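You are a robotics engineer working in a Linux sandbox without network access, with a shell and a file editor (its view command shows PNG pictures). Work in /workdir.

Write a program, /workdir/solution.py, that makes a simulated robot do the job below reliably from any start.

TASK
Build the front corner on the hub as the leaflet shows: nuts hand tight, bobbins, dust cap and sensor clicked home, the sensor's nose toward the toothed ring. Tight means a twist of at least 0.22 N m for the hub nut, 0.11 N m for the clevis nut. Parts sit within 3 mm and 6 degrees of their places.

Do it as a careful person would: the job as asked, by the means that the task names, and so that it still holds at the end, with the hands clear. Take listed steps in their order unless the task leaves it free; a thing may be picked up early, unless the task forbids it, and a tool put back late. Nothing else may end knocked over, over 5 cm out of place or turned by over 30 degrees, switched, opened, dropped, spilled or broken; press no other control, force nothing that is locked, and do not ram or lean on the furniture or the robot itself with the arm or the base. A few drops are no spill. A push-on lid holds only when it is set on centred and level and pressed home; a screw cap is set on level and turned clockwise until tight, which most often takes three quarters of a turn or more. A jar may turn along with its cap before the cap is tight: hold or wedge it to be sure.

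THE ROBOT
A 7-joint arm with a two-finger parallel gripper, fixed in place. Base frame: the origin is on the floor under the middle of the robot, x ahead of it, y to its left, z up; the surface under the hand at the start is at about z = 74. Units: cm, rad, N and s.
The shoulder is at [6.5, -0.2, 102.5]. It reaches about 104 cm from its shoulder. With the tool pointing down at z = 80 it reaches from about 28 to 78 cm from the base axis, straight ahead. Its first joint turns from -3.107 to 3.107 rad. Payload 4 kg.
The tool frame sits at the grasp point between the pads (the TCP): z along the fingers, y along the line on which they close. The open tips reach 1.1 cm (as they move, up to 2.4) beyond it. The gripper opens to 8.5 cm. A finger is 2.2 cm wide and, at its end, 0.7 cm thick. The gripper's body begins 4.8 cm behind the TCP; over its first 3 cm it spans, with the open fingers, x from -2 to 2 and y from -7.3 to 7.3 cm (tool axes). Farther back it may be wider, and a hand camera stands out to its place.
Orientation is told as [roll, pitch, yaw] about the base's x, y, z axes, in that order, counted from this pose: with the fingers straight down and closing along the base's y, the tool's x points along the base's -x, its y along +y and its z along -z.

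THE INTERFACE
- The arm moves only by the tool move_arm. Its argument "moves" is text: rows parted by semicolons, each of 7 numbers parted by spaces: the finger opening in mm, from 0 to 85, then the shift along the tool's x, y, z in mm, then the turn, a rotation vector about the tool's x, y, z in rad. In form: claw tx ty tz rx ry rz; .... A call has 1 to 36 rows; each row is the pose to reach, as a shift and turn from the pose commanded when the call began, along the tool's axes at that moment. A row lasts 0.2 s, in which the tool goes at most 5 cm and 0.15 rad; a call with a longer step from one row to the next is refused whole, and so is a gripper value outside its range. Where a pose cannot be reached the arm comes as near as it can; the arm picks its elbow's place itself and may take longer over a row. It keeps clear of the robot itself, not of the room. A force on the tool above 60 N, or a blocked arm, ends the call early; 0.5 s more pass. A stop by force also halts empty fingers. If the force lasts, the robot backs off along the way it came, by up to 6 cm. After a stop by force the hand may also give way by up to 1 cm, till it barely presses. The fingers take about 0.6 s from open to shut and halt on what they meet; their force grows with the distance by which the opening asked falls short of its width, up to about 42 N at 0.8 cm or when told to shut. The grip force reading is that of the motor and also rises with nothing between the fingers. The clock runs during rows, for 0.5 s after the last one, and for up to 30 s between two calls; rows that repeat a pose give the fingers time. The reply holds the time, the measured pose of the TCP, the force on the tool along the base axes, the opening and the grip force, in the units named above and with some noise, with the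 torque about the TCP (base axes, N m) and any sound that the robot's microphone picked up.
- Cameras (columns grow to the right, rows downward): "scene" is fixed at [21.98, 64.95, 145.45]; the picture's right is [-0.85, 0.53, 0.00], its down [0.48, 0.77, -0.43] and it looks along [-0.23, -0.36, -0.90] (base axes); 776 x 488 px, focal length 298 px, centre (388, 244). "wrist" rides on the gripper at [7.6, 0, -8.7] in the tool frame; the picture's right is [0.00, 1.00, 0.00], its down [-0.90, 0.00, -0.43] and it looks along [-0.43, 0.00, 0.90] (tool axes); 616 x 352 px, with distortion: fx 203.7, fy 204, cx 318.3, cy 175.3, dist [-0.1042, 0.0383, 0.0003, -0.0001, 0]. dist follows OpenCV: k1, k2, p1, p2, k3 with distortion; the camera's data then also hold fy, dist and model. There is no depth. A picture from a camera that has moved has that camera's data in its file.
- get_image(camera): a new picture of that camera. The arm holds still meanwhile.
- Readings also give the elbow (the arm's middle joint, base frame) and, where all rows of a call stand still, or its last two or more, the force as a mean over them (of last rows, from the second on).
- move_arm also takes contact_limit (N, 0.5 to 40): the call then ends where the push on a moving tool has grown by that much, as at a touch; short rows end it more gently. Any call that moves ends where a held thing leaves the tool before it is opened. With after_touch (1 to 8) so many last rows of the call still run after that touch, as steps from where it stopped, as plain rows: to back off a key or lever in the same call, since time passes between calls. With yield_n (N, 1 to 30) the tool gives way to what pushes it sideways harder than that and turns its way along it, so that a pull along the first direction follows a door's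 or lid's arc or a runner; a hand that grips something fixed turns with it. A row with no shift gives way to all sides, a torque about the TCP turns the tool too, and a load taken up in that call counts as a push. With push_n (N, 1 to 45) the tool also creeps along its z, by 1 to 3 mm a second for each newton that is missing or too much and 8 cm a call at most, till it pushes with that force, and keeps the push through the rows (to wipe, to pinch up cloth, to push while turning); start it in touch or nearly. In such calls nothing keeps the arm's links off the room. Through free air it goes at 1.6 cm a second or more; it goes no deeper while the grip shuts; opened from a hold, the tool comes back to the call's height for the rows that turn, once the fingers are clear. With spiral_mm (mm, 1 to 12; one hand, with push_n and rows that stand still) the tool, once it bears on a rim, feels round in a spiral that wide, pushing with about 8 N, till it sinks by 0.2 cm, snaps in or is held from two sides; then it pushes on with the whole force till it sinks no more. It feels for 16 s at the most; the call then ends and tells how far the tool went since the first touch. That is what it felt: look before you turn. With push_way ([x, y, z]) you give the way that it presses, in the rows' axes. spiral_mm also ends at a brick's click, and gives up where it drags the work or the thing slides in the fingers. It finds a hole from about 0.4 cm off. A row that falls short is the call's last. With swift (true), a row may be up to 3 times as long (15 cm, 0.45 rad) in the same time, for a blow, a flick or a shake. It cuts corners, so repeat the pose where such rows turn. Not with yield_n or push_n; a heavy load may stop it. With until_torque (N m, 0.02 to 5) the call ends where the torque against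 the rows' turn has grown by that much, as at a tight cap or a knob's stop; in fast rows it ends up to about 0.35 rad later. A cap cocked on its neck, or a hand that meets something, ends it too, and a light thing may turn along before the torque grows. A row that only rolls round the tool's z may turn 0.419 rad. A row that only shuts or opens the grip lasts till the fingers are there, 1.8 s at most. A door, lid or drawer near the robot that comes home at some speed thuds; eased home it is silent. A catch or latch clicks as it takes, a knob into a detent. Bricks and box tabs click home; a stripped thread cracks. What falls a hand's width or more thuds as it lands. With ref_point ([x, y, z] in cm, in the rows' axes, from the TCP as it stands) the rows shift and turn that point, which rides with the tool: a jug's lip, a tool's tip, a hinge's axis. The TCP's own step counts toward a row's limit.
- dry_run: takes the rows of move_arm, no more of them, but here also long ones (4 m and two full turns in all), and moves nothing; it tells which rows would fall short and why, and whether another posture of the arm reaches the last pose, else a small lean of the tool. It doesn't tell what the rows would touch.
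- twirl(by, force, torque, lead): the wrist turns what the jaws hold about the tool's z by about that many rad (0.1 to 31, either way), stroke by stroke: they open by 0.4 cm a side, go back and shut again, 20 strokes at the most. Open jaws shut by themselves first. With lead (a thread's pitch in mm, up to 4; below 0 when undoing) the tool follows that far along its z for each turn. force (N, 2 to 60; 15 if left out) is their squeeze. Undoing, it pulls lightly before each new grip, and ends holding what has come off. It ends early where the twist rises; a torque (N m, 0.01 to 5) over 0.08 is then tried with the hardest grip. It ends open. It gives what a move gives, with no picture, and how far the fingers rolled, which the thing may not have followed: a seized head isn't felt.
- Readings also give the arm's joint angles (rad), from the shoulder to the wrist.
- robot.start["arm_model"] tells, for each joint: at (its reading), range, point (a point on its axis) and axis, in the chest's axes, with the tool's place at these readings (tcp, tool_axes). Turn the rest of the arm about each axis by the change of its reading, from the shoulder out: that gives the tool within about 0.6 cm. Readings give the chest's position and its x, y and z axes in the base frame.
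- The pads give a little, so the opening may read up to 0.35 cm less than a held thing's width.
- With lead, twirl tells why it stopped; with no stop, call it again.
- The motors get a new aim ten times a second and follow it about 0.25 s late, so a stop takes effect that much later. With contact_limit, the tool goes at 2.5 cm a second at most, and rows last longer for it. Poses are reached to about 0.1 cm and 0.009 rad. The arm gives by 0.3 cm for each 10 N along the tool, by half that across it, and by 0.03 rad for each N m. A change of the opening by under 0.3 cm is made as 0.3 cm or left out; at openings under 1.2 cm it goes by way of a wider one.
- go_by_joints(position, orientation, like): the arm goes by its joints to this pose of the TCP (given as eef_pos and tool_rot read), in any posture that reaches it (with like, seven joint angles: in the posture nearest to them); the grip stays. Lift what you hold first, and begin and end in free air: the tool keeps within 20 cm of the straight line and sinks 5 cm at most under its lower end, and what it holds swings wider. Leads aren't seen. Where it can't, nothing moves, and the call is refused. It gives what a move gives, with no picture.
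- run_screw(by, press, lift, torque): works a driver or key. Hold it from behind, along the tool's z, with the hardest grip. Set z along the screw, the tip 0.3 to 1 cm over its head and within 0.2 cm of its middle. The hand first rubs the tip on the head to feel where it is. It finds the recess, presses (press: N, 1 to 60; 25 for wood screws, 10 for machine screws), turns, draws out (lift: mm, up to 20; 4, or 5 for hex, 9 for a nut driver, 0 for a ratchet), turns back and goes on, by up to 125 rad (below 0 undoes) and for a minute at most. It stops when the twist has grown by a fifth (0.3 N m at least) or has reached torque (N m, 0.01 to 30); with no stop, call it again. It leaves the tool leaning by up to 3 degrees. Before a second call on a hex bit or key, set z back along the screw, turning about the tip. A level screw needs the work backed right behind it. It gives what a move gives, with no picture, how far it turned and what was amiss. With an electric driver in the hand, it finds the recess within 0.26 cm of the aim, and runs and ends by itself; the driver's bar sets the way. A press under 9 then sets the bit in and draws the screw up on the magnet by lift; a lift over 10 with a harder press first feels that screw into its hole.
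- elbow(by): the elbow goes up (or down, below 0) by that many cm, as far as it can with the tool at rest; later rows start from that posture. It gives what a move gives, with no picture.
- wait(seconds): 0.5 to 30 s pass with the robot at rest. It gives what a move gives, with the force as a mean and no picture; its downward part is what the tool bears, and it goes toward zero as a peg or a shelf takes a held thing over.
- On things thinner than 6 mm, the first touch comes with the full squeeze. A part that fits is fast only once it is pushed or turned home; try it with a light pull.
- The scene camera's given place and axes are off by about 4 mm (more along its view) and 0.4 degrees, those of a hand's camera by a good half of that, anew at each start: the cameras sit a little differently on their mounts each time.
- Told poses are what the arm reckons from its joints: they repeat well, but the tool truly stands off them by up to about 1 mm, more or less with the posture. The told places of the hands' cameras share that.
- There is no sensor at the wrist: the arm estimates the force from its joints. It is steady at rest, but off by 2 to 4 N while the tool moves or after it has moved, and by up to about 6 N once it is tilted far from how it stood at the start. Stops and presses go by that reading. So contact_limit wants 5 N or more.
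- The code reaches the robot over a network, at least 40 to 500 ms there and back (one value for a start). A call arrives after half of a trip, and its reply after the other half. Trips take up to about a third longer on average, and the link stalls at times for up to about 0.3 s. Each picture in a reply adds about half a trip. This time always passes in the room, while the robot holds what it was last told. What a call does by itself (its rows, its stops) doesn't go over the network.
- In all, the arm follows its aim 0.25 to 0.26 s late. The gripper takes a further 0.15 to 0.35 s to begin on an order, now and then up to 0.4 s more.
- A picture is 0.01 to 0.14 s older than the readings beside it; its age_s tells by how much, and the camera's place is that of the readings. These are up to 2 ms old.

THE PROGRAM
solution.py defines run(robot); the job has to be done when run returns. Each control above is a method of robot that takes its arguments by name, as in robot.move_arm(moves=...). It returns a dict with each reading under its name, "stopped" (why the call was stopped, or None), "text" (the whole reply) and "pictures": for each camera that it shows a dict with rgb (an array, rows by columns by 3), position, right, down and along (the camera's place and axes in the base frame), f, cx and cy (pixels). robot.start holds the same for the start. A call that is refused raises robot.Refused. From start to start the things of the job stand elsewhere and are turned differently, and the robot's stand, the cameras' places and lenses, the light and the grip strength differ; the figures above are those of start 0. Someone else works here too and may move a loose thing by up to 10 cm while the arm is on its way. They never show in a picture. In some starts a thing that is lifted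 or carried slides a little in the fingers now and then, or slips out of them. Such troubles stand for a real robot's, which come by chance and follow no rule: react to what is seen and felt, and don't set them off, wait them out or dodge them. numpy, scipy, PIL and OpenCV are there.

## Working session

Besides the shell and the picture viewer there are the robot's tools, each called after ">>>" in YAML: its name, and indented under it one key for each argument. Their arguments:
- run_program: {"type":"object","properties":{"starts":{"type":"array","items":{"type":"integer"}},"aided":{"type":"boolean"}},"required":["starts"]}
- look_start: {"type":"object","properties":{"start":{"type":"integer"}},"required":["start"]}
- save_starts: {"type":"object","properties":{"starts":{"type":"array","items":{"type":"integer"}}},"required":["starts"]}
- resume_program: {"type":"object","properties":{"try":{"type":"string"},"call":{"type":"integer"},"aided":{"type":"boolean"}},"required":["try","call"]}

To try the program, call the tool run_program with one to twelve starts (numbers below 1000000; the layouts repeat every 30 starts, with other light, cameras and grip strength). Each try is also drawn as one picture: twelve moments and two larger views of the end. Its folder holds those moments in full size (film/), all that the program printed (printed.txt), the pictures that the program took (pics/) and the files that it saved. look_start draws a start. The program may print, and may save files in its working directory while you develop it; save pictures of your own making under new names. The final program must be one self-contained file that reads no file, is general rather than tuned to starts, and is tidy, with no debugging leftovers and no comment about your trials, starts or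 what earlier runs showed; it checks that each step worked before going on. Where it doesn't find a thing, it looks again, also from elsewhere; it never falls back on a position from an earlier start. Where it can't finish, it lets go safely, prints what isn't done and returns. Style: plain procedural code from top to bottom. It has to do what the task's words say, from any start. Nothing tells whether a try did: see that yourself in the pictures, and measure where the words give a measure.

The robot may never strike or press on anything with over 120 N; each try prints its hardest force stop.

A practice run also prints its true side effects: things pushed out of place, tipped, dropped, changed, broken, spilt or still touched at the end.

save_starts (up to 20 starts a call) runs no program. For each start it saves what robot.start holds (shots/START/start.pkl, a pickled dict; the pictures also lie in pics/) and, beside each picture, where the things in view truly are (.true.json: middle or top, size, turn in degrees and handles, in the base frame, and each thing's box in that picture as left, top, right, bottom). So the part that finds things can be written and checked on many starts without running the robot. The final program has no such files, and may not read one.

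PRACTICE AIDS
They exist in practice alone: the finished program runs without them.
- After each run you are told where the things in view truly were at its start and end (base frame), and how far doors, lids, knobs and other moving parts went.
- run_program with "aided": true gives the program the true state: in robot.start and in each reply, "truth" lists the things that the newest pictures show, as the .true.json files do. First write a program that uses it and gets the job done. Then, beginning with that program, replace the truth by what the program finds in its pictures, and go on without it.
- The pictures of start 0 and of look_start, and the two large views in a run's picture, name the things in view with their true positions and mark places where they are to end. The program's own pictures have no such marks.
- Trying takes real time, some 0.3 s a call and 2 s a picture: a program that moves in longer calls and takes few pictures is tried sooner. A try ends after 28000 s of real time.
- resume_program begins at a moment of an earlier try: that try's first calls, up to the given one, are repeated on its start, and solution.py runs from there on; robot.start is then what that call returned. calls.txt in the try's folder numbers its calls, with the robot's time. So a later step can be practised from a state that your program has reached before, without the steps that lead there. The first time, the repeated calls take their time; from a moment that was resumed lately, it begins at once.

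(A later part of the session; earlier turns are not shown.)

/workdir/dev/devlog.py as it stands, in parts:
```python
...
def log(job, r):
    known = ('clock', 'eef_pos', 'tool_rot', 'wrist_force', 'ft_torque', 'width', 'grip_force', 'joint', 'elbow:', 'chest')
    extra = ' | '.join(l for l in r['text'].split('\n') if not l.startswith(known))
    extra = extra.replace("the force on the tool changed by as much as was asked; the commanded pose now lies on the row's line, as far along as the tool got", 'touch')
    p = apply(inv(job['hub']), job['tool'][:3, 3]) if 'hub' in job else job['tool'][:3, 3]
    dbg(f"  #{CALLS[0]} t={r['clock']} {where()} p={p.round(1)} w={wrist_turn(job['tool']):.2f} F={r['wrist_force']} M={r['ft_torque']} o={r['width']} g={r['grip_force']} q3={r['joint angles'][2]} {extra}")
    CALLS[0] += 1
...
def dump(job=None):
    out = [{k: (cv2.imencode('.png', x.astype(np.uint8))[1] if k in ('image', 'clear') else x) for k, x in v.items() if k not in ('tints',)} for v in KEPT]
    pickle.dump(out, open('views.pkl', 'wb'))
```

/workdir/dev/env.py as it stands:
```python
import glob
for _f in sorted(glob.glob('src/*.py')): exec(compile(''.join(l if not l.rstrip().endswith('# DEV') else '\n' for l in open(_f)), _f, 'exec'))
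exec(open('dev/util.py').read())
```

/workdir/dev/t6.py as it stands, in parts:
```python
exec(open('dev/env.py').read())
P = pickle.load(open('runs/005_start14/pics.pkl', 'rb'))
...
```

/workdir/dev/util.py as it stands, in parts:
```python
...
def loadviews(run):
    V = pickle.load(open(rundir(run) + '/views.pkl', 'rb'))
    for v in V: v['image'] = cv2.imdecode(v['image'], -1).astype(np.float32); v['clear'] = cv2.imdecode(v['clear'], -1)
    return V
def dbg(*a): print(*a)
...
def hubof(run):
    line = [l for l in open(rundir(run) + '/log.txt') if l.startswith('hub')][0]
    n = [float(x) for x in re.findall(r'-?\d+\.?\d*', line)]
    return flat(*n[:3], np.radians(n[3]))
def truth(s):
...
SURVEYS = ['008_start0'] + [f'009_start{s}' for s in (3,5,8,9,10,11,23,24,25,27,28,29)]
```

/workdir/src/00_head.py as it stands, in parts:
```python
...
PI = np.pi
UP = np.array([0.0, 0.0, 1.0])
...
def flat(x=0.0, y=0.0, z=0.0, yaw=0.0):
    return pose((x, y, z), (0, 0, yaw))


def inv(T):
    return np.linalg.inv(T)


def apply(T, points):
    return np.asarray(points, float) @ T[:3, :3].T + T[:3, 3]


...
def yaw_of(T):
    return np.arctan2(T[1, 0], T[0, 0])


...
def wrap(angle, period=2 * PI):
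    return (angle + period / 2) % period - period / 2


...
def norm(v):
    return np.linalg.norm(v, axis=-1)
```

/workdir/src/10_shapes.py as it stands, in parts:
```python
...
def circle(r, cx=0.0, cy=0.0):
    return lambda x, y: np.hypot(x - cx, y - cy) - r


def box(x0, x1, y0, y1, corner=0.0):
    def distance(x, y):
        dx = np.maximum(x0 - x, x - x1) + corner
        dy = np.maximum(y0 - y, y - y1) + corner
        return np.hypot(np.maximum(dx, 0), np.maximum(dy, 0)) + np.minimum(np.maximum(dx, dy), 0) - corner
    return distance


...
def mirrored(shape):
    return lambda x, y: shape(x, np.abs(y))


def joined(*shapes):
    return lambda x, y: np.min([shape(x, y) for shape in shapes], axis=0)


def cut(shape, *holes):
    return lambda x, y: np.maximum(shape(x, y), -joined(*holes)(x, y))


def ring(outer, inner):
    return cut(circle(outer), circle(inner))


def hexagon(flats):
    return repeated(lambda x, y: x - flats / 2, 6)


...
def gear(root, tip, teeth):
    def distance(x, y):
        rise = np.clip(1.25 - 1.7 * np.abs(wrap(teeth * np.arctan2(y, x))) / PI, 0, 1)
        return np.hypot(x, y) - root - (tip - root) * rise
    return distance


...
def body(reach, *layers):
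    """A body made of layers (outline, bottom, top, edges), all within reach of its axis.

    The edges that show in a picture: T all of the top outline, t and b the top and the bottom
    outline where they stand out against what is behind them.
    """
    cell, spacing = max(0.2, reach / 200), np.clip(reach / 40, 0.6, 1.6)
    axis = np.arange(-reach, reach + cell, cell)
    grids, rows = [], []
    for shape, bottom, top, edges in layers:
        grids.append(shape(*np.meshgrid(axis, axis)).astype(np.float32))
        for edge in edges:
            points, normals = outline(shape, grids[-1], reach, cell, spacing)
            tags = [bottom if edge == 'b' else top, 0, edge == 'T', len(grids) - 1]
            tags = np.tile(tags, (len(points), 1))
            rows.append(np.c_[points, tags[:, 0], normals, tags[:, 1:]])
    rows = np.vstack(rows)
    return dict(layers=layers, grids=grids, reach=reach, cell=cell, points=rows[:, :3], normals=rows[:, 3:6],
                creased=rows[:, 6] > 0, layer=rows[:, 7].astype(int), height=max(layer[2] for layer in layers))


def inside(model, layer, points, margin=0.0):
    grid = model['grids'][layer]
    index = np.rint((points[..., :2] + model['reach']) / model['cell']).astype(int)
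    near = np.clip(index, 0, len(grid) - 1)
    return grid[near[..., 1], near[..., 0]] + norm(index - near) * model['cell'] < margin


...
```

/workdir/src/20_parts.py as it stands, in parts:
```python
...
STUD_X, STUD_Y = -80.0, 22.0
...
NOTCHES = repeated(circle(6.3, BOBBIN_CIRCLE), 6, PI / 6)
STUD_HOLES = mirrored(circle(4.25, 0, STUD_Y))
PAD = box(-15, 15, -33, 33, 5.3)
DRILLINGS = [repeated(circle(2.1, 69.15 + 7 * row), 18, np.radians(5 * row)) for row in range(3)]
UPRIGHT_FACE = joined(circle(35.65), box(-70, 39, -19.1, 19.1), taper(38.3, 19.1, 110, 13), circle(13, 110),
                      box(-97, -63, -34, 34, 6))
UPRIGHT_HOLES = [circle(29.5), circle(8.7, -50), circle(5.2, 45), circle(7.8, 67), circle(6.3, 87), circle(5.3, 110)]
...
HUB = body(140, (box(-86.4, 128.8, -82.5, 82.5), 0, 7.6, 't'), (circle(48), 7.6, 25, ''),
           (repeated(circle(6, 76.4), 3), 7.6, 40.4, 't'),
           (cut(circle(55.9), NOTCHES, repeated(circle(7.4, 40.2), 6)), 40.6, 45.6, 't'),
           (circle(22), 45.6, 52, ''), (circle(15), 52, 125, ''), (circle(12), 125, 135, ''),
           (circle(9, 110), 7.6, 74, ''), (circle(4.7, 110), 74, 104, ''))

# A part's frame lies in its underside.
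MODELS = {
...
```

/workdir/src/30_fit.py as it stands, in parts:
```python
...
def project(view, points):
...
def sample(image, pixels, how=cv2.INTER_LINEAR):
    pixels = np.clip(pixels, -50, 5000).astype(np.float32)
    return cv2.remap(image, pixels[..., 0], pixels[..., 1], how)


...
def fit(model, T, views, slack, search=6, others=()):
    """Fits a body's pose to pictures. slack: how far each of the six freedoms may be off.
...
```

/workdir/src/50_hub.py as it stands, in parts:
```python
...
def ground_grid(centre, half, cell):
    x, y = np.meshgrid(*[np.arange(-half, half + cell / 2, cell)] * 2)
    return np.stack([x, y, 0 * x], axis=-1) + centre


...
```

View /workdir/view/a.jpg

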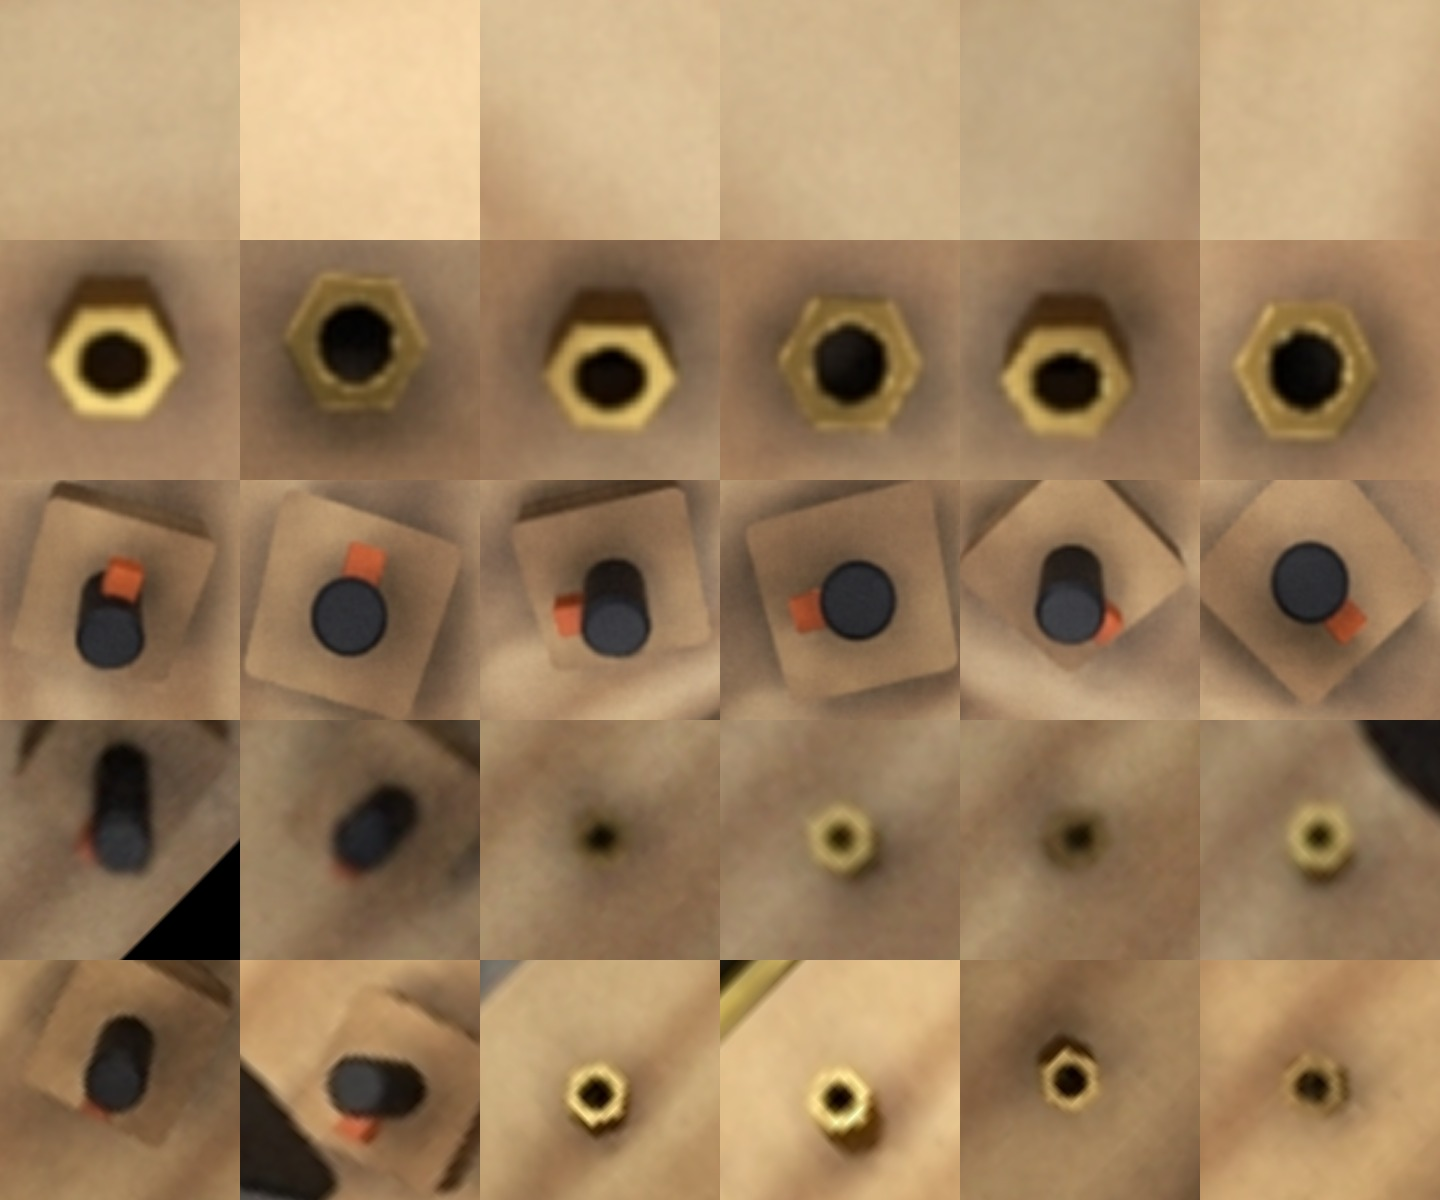

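```bash
cd /workdir && python3 - <<'EOF'
s = open('src/20_parts.py').read()
i = s.index("# A part's frame lies")
s = s[:i] + '''# The leaflet's frame lies in the middle of its foot; it leans back along y.
LEAFLET = body(225, (box(-210, 210, 0, 50), 0, 10, ''),
               *[(box(-215, 215, 0.45 * z - 3, 200), z, z + 40, '') for z in range(0, 280, 40)])

# A part's frame lies in its underside.
MODELS = {
    'leaflet': LEAFLET,
    'brake disc': body(94, (cut(ring(90.1, 56.4), NOTCHES, *DRILLINGS), 0, 4.6, 'T')),
    'upright': body(126, (cut(UPRIGHT_FACE, *UPRIGHT_HOLES), 13, 35, 'T'), (ring(35.6, 23), 0, 26, ''),
                    (mirrored(circle(4, STUD_X, STUD_Y)), 35, 59, '')),
    'bobbin': body(12, (ring(9.5, 3.5), 10, 18, 'tb'), (circle(6), 0, 10, '')),
    'shim': body(37, (cut(PAD, STUD_HOLES), 0, 3, 'tb')),
    'spacer': body(22, (ring(19.35, 16.0), 0, 14, 'tb')),
    'hub nut': body(27, (cut(hexagon(41), circle(14.7)), 0, 12, 'Tb')),
    'dust cap': body(19, (circle(16), 0, 11, 'tb'), (circle(14), 11, 13.5, 't')),
    'clevis': body(50, (cut(joined(PAD, mirrored(box(-45.9, 0, 7.9, 15, 1.5)), box(-19, 0, -12, 12)), STUD_HOLES),
                        0, 11.8, 't')),
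    'seal ring': body(28, (ring(25.05, 15.4), 1, 6.8, 'tb')),
    'toothed ring': body(31, (cut(gear(24.9, 28, 24), circle(15.4)), 0, 10, 't')),
    'bearing': body(30, (ring(23.9, 19.15), 11.5, 12.7, 'T'), (ring(27.5, 15.3), 0, 11.5, '')),
    'sensor': body(18, (circle(7.9), 12, 34.5, 'tb'), (box(-14.5, -7, -3.9, 3.9), 19, 26.5, 't'),
                   (circle(5), 0, 12, '')),
    'clevis nut': body(11, (circle(3), 11, 11, ''), (cut(hexagon(13.8), circle(4.15)), 0, 11, 'T')),
}

# How many there are, how often each repeats in a turn, how high it lies over the bench when laid out,
# and the colours of its first layers.
KINDS = {
    'leaflet': (1, 1, 0, ('grey',)),
    'brake disc': (1, 6, 16, ('grey',)),
    'upright': (1, 1, 0, ('grey',)),
    'bobbin': (6, 0, 5, ('red',)),
    'shim': (1, 2, 12, ('purple',)),
    'spacer': (1, 0, 0, ('green',)),
    'hub nut': (1, 6, 0, ('blue',)),
    'dust cap': (1, 0, 0, ('yellow',)),
    'clevis': (1, 1, 0, ('black',)),
    'seal ring': (1, 0, 0, ('black',)),
    'toothed ring': (1, 24, 0, ('black',)),
    'bearing': (2, 0, 0, ('orange',)),
    'sensor': (1, 1, 5, ('black', 'orange')),
    'clevis nut': (2, 6, 0, ('hollow',)),
}

# Each colour is above zero where it holds. Its arguments tell how much lighter, redder and bluer than
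# the bench's wood a pixel is, as logarithms.
COLOURS = {
    'wood': lambda light, red, blue: [0.17 - blue, blue + 0.35, red + 0.2, 0.25 - red, light + 1.0],
    'grey': lambda light, red, blue: [blue - 0.17, 0.55 - blue, -0.07 - red, red + 0.4, light + 0.5],
    'black': lambda light, red, blue: [blue - 0.1, 0.65 - blue, 0.05 - red, red + 0.45, (-0.3 - light) / 2],
    'hollow': lambda light, red, blue: [(-0.95 - light) / 8, 0.45 - red, 0.55 - blue],
    'red': lambda light, red, blue: [(red - 0.6) / 2, 0.6 - blue],
    'orange': lambda light, red, blue: [1.3 * (red + blue - 0.16), red + 0.05, 0.45 - blue, light + 0.9],
    'yellow': lambda light, red, blue: [-0.35 - blue, red + 0.3, light + 0.4],
    'green': lambda light, red, blue: [-0.35 - red, 0.2 - blue],
    'blue': lambda light, red, blue: [-0.35 - red, blue - 0.55],
    'purple': lambda light, red, blue: [red - 0.02, blue - 0.6],
}

'''
open('src/20_parts.py', 'w').write(s)
EOF
cat > src/60_find.py <<'EOF'

# ---------------------------------------------------------------- finding the parts

def tints(view):
    """Lightness, redness and blueness of each pixel, against the wood in that picture."""
    if 'tints' not in view:
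        red, green, blue = np.moveaxis(np.log(view['image'] + 10), 2, 0)
        values = np.stack([green, red - green, blue - green], axis=-1)
        wood = (view['clear'] > 0) & (abs(red - green - 0.27) < 0.17) & (abs(green - blue - 0.33) < 0.17)
        view['tints'] = values - (np.median(values[wood], axis=0) if wood.any() else np.float32((5, 0.2, -0.3)))
    return view['tints']


def coloured(view, colour, points):
    """How much the picture shows this colour at a grid of points, from 0 to 1."""
    pixels = project(view, points)
    margin = np.min(COLOURS[colour](*np.moveaxis(sample(tints(view), pixels), 2, 0)), axis=0)
    return np.clip(0.5 + margin / 0.15, 0, 1) * sample(view['clear'], pixels, cv2.INTER_NEAREST)


def stencil(shape, reach, cell, yaw):
    """A filter that answers to a patch of this shape with nothing like it right around."""
    half = cell * np.ceil((reach + 8) / cell)
    x, y, _ = np.moveaxis(apply(flat(yaw=-yaw), ground_grid(0, half, cell)), 2, 0)
    distance = shape(x, y)
    face, band = distance < 0, (distance > 1.5) & (distance < 6 + cell)
    return (face / face.sum() - band / band.sum()).astype(np.float32)


def covered(things, points, margin):
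    """Which points lie over or under one of these bodies."""
    hit = np.zeros(points.shape[:-1], bool)
    for model, T in things:
        near = norm(points[..., :2] - T[:2, 3]) < 1.42 * model['reach'] + margin
        local = apply(inv(T), points[near])
        hit[near] |= np.any([inside(model, layer, local, margin) for layer in range(len(model['layers']))], axis=0)
    return hit


def spot(kind, view, centre, half, taken, most):
    """Likely poses of a part whose underside lies level with the centre of a square, each with a score."""
    model, (_, repeats, _, colours) = MODELS[kind], KINDS[kind]
    reach = model['reach']
    cell = np.clip(reach / 45, 1.0, 5.0)
    grid = ground_grid(centre, half + reach, cell)
    maps = [coloured(view, colour, grid + layer[2] * UP) for colour, layer in zip(colours, model['layers'])]
    yaws = np.arange(0, 2 * PI / repeats, min(2.5 * cell / reach, 1.6 / repeats)) if repeats else [0.0]
    scores = np.array([sum(weight * cv2.filter2D(image, -1, stencil(layer[0], reach, cell, yaw), borderType=0)
                           for weight, image, layer in zip((1, 0.4), maps, model['layers'])) for yaw in yaws])
    halo = np.maximum(stencil(ring(reach + 8, reach), reach, cell, 0), 0)
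    best = scores.max(axis=0) * np.minimum(cv2.filter2D(coloured(view, 'wood', grid), -1, halo) / 0.35, 1)
    best[covered(taken, grid, 4)] = 0
    found = []
    while len(found) < most and best.max() > 0.2:
        at = np.unravel_index(best.argmax(), best.shape)
        found.append((best[at], flat(*grid[at], yaws[scores[:, at[0], at[1]].argmax()])))
        best[norm(grid - grid[at]) < 1.2 * reach] = 0
    return found


def sightings(kind, view, centre, half, taken):
    """Parts of this kind in a view, fitted to their edges; the surest comes first."""
    found = []
    for score, T in spot(kind, view, centre, half, taken, KINDS[kind][0] + 2):
        if len(MODELS[kind]['points']):
            T, agreement = fit(MODELS[kind], T, [view], (5, 5, 0.5, 0, 0, 0.2), search=4)
            score *= agreement
        found.append((score, T))
    return sorted(found, key=lambda sighting: -sighting[0])


def take_stock(job, views, wanted):
    """Enters into job['loose'] the parts that these views show, as many of each kind as are wanted."""
    for kind, count in wanted.items():
        taken = [(HUB, job['hub'])] + [(MODELS[part['kind']], part['pose']) for part in job['loose']]
        found = []
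        for view in views:
            below = view['camera'][:3, 3] * (1, 1, 0) + (job['bench'] + KINDS[kind][2]) * UP
            found += sightings(kind, view, below, 200, taken)
        dbg(kind, [(round(s, 2), *apply(inv(job['hub']), T[:3, 3])[:2].astype(int).tolist()) for s, T in sorted(found, key=lambda x: -x[0])][:8])  # DEV
        for score, T in sorted(found, key=lambda sighting: -sighting[0]):
            others = [part['pose'] for part in job['loose'] if part['kind'] == kind]
            if count and score > 0.15 and all(norm((T - other)[:2, 3]) > MODELS[kind]['reach'] for other in others):
                job['loose'].append(dict(kind=kind, pose=T, score=score))
                count -= 1

EOF
python3 - <<'EOF'
s = open('/workdir/src/10_shapes.py').read()
s = s.replace("    grids, rows = [], []\n", "    grids, rows = [], [np.zeros((0, 8))]\n")
open('/workdir/src/10_shapes.py', 'w').write(s)
EOF
cat > dev/t7.py <<'EOF'
exec(open('dev/env.py').read())
import time
for run in sys.argv[1:] or SURVEYS:
    V = loadviews(run); s = int(run.split('start')[1]); hub = hubof(run); t0 = time.time()
    job = dict(hub=hub, bench=hub[2, 3], loose=[]); out = []
    for k in KINDS:
        n0 = len(job['loose']); n = KINDS[k][0]
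        take_stock(job, V[5:11], {k: n + 1})
        new = job['loose'][n0:]; job['loose'] = job['loose'][:n0 + n]
        tr = [T for kk, T in truth(s) if kk == k]
        err = max([min(norm((p['pose'] - T)[:2, 3]) for p in new[:n]) for T in tr] + [0]) if new else -1
        ye = max([abs(wrap(yaw_of(min(new[:n], key=lambda p: norm((p['pose'] - T)[:2, 3]))['pose']) - yaw_of(T), 2 * PI / KINDS[k][1])) for T in tr] + [0]) if new and KINDS[k][1] else 0
        out.append(f"{k[:3] + k[-1]} {new[n - 1]['score'] if len(new) >= n else 0:.2f}/{new[n]['score'] if len(new) > n else 0:.2f}".replace('0.', '.') + (f' ERR{err:.0f}' if err > 4 else '') + (f' YAW{ye:.2f}' if ye > 0.08 else ''))
    lf = inv(hub) @ job['loose'][0]['pose']
    print(s, ' '.join(out), lf[:2, 3].round(), round(yaw_of(lf), 2), f'{time.time() - t0:.0f}s', flush=True)
    pickle.dump(job, open(f'dev/stock{s}.pkl', 'wb'))
EOF
python3 dev/t7.py
```

```text
0 leat .48/.43 brac .93/.00 uprt .80/.00 bobn .84/.00 shim .97/.00 spar .85/.00 hubt .91/.00 dusp .82/.00 cles .84/.27 seag .79/.41 toog .78/.42 beag .82/.00 senr 1.23/.46 clet .70/.36 [-639.   62.] 1.56 36s
3 leat .48/.42 brac .89/.00 uprt .77/.16 bobn .68/.00 shim .96/.00 spar .76/.00 hubt .82/.00 dusp .66/.00 cles .70/.21 seag .82/.33 toog .67/.39 beag .82/.00 senr 1.01/.62 clet .36/.30 ERR85 YAW0.24 [-689.   66.] -1.55 33s
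5 leat .46/.42 brac .93/.00 uprt .78/.17 bobn .00/.00 shim .98/.00 spar .85/.00 hubt .93/.00 dusp .80/.00 cles .81/.21 seag .41/.00 ERR201 toog .67/.00 beag .00/.00 ERR226 senr 1.14/.48 clet .75/.36 [-206. -275.] 0.0 33s
8 leat .43/.42 brac .94/.00 uprt .63/.00 bobn .00/.00 shim .97/.00 spar .83/.00 hubt .88/.00 dusp .83/.00 cles .80/.31 seag .38/.00 ERR330 toog .72/.00 beag .00/.00 ERR308 senr 1.22/.46 clet .56/.35 [-203. -277.] -0.0 36s
9 leat .77/.50 brac .95/.00 uprt .79/.00 bobn .45/.00 shim .97/.00 spar .81/.00 hubt .75/.00 dusp .84/.00 cles .80/.19 seag .83/.24 toog .74/.41 beag .77/.00 senr 1.15/.54 clet .59/.28 [-640.   56.] 1.57 34s
10 leat .53/.45 brac .89/.00 uprt .80/.00 bobn .39/.00 shim .98/.00 spar .74/.00 hubt .84/.00 dusp .75/.00 cles .83/.20 seag .82/.42 toog .72/.38 beag .00/.00 ERR140 senr 1.24/.39 clet .62/.35 [-47. 284.] 3.12 31s
11 leat .44/.44 brac .93/.00 uprt .82/.00 bobn .84/.00 shim .97/.00 spar .83/.00 hubt .79/.00 dusp .82/.00 cles .79/.21 seag .83/.38 toog .71/.41 beag .87/.00 senr 1.16/.55 clet .71/.27 [-689.   61.] -1.56 30s
23 leat .84/.43 brac .93/.00 uprt .79/.00 bobn .92/.00 shim .97/.00 spar .87/.00 hubt .81/.00 dusp .91/.00 cles .82/.19 seag .80/.42 toog .69/.40 beag .85/.00 senr 1.15/.56 clet .89/.41 [-639.   66.] 1.57 31s
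24 leat .45/.45 brac .94/.00 uprt .77/.00 bobn .78/.00 shim .98/.00 spar .76/.00 hubt .89/.00 dusp .89/.00 cles .78/.20 seag .84/.31 toog .71/.39 beag .75/.00 senr 1.20/.49 clet .73/.32 [-688.   60.] -1.56 34s
25 leat .82/.51 brac .93/.00 uprt .79/.15 bobn .89/.00 shim .98/.00 spar .79/.00 hubt .73/.00 dusp .79/.00 cles .84/.24 seag .83/.39 toog .72/.39 beag .80/.00 senr 1.22/.45 clet .72/.38 [-636.   57.] 1.57 39s
27 leat .75/.42 brac .93/.00 uprt .78/.00 bobn .74/.00 shim .97/.00 spar .66/.00 hubt .67/.00 dusp .83/.00 cles .77/.25 seag .78/.24 toog .49/.41 beag .80/.00 senr 1.12/.52 clet .78/.34 [-636.   69.] 1.57 38s
28 leat .43/.42 brac .93/.00 uprt .79/.00 bobn .00/.00 ERR42 shim .94/.00 spar .79/.00 hubt .00/.00 dusp .85/.00 cles .23/.17 ERR560 YAW0.81 seag .81/.00 toog .41/.00 ERR409 beag .78/.00 senr 1.09/.48 clet .19/.19 [ 297. -277.] -0.0 38s
29 leat .73/.41 brac .92/.00 uprt .79/.00 bobn .73/.00 shim .97/.00 spar .84/.00 hubt .89/.00 dusp .85/.00 cles .82/.32 seag .83/.34 toog .49/.41 beag .80/.00 senr 1.16/.50 clet .48/.36 [-636.   56.] 1.57 36s
```

```bash
cd /workdir && python3 - <<'EOF'
s = open('src/60_find.py').read()
s = s.replace("np.minimum(cv2.filter2D(coloured(view, 'wood', grid), -1, halo) / 0.35, 1)", "np.minimum(cv2.filter2D(coloured(view, 'wood', grid), -1, halo) / 0.8, 1)")
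s = s.replace('''        if len(MODELS[kind]['points']):
            T, agreement = fit(MODELS[kind], T, [view], (5, 5, 0.5, 0, 0, 0.2), search=4)
            score *= agreement
        found.append((score, T))
''', '''        T, agreement = fit(MODELS[kind], T, [view], (5, 5, 0.5, 0, 0, 0.2), search=4)
        found.append((score * agreement, T))
''')
s = s.replace("taken = [(HUB, job['hub'])] + [", "taken = job['fixtures'] + [")
s = s.replace('''def take_stock(''', '''def spot_leaflet(job, views):
    """Where the leaflet stands: the wide stretch behind the hub at which the wood gives way to paper."""
    grid = ground_grid(apply(job['hub'], (80, 280, 0)), 420, 4)
    paper = np.max([coloured(view, 'grey', grid) for view in views], axis=0)
    wood = np.max([coloured(view, 'wood', grid) for view in views], axis=0)
    best = 0.4, None
    for yaw in yaw_of(job['hub']) + np.arange(-0.7, 0.71, 0.025):
        x, y, _ = np.moveaxis(apply(flat(yaw=-yaw), ground_grid(0, 240, 4)), 2, 0)
        sheet, before = box(-210, 210, 0, 16)(x, y) < 0, box(-230, 230, -16, 16)(x, y) < 0
        before &= ~sheet
        score = cv2.filter2D(paper - wood, -1, sheet / sheet.sum() - before / before.sum(), borderType=0) / 2
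        if score.max() > best[0]:
            best = score.max(), flat(*grid[np.unravel_index(score.argmax(), score.shape)], yaw)
    return [] if best[1] is None else [(LEAFLET, best[1])]


def take_stock(''')
open('src/60_find.py', 'w').write(s)
s = open('src/20_parts.py').read()
s = s.replace("""body(225, (box(-210, 210, 0, 50), 0, 10, ''),
               *[""", "body(225, *[").replace("    'leaflet': LEAFLET,\n", "").replace("    'leaflet': (1, 1, 0, ('grey',)),\n", "")
s = s.replace("(-0.95 - light) / 8", "(-0.85 - light) / 7")
open('src/20_parts.py', 'w').write(s)
s = open('dev/t7.py').read()
s = s.replace("out = []\n", "out = []; job['fixtures'] = [(HUB, hub)] + spot_leaflet(job, V[7:10])\n")
s = s.replace("job['loose'][0]['pose']", "job['fixtures'][-1][1]").replace("(f' ERR", "(str(apply(inv(hub), new[n]['pose'][:3, 3])[:2].astype(int)) if len(new) > n and new[n]['score'] > .25 else '') + (f' ERR")
open('dev/t7.py', 'w').write(s)
EOF
export OMP_NUM_THREADS=1 OPENBLAS_NUM_THREADS=1; python3 dev/t7.py 008_start0 009_start{3,5,8,9,10} > /tmp/a & python3 dev/t7.py 009_start{11,23,24,25,27,28,29} > /tmp/b; wait; cat /tmp/a /tmp/b
```

```text
0 brac .93/.00 uprt .80/.00 bobn .78/.00 shim .97/.00 spar .84/.00 hubt .87/.00 dusp .82/.00 cles .84/.21 seag .79/.41[ 150 -130] toog .78/.42[-223 -124] beag .82/.00 senr 1.23/.36[ 123 -114] clet .76/.32[ 147 -101] [-42. 226.] 0.08 32s
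11 brac .93/.00 uprt .82/.00 bobn .84/.00 shim .97/.00 spar .77/.00 hubt .76/.00 dusp .82/.00 cles .79/.16 seag .83/.38[  86 -159] toog .71/.41[-245 -121] beag .87/.00 senr 1.16/.34[  65 -134] clet .76/.25[  69 -136] [-28. 235.] 0.13 32sTraceback (most recent call last):
  File "/workdir/dev/t7.py", line 16, in <module>
    pickle.dump(job, open(f'dev/stock{s}.pkl', 'wb'))
    ~~~~~~~~~~~^^^^^^^^^^^^^^^^^^^^^^^^^^^^^^^^^^^^^^
AttributeError: Can't get local object 'box.<locals>.distance'
Traceback (most recent call last):
  File "/workdir/dev/t7.py", line 16, in <module>
    pickle.dump(job, open(f'dev/stock{s}.pkl', 'wb'))
    ~~~~~~~~~~~^^^^^^^^^^^^^^^^^^^^^^^^^^^^^^^^^^^^^^
AttributeError: Can't get local object 'box.<locals>.distance'
```

```bash
cd /workdir && python3 - <<'EOF'
s = open('src/60_find.py').read()
s = s.replace("    best[covered(taken, grid, 4)] = 0\n", """    sight = grid - view['camera'][:3, 3]
    best[covered(taken, grid, 6) | covered(taken, grid - sight / sight[..., 2:] * model['layers'][0][2], 6)] = 0
""")
open('src/60_find.py', 'w').write(s)
s = open('dev/t7.py').read()
s = s.replace("pickle.dump(job,", "job['leaflet'] = job.pop('fixtures')[-1][1]; pickle.dump(job,")
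open('dev/t7.py', 'w').write(s)
EOF
export OMP_NUM_THREADS=1 OPENBLAS_NUM_THREADS=1; python3 dev/t7.py 008_start0 009_start{3,5,8,9,10} > /tmp/a & python3 dev/t7.py 009_start{11,23,24,25,27,28,29} > /tmp/b; wait; cat /tmp/a /tmp/b | sed 's/brac.*uprt/uprt/; s/shim.*cles/cles/'
```

```text
0 uprt .80/.00 bobn .78/.00 cles .84/.21 seag .79/.41[ 150 -130] toog .78/.42[-223 -124] beag .82/.00 senr 1.23/.20 clet .76/.23 [-42. 226.] 0.08 40s
3 uprt .77/.00 bobn .67/.00 cles .62/.17 seag .82/.33[ 148 -167] toog .67/.39[-230 -156] beag .82/.00 senr 1.01/.23 clet .36/.18 [ 26. 221.] 0.0 41s
5 uprt .78/.00 bobn .87/.00 cles .81/.20 seag .80/.41[  42 -148] toog .67/.41[-159 -133] beag .83/.00 senr 1.14/.18 clet .78/.27[286 -36] [ 35. 246.] 0.2 37s
8 uprt .49/.00 bobn .82/.00 cles .80/.23 seag .77/.38[ 133 -160] toog .72/.34[-196 -160] beag .76/.00 senr 1.22/.19 clet .61/.24 [-79. 218.] 0.08 40s
9 uprt .79/.00 bobn .37/.00 cles .80/.17 seag .83/.24 toog .74/.41[-169  -26] beag .59/.00 senr 1.15/.19 clet .69/.19 [-120.  200.] -0.25 39s
10 uprt .80/.00 bobn .00/.00 ERR42 cles .83/.17 seag .82/.42[ 121 -147] toog .72/.38[-223 -151] beag .75/.00 senr 1.24/.18 clet .68/.20 [  7. 240.] -0.02 38s
11 uprt .82/.00 bobn .84/.00 cles .79/.16 seag .83/.38[  86 -159] toog .71/.41[-245 -121] beag .87/.00 senr 1.16/.25 clet .76/.15 [-28. 235.] 0.13 40s
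23 uprt .79/.00 bobn .90/.00 cles .82/.00 seag .80/.42[ 157 -145] toog .69/.40[-148 -124] beag .85/.00 senr 1.15/.19 clet .90/.17 [ 96. 236.] 0.2 40s
24 uprt .77/.00 bobn .78/.00 cles .78/.18 seag .84/.40[ 179 -147] toog .71/.39[-157  -74] beag .75/.00 senr 1.20/.15 clet .77/.20 [-47. 204.] 0.13 39s
25 uprt .79/.00 bobn .89/.00 cles .84/.00 seag .83/.39[  62 -163] toog .72/.39[-184 -102] beag .80/.00 senr 1.22/.19 clet .77/.21 [-52. 192.] 0.03 41s
27 uprt .78/.00 bobn .74/.00 cles .77/.00 seag .78/.24 toog .49/.40[-179 -132] beag .74/.00 senr 1.12/.19 clet .83/.21 [ -4. 220.] 0.15 39s
28 uprt .79/.00 bobn .00/.00 ERR42 cles .54/.17 seag .81/.38[ 160 -131] toog .71/.41[-248 -118] beag .77/.00 senr 1.09/.20 clet .30/.00 [-36. 221.] 0.1 36s
29 uprt .79/.00 bobn .73/.00 cles .82/.20 seag .83/.33[ 140 -176] toog .49/.41[-170  -92] beag .80/.00 senr 1.16/.17 clet .55/.16 [-12. 244.] -0.17 35s
```

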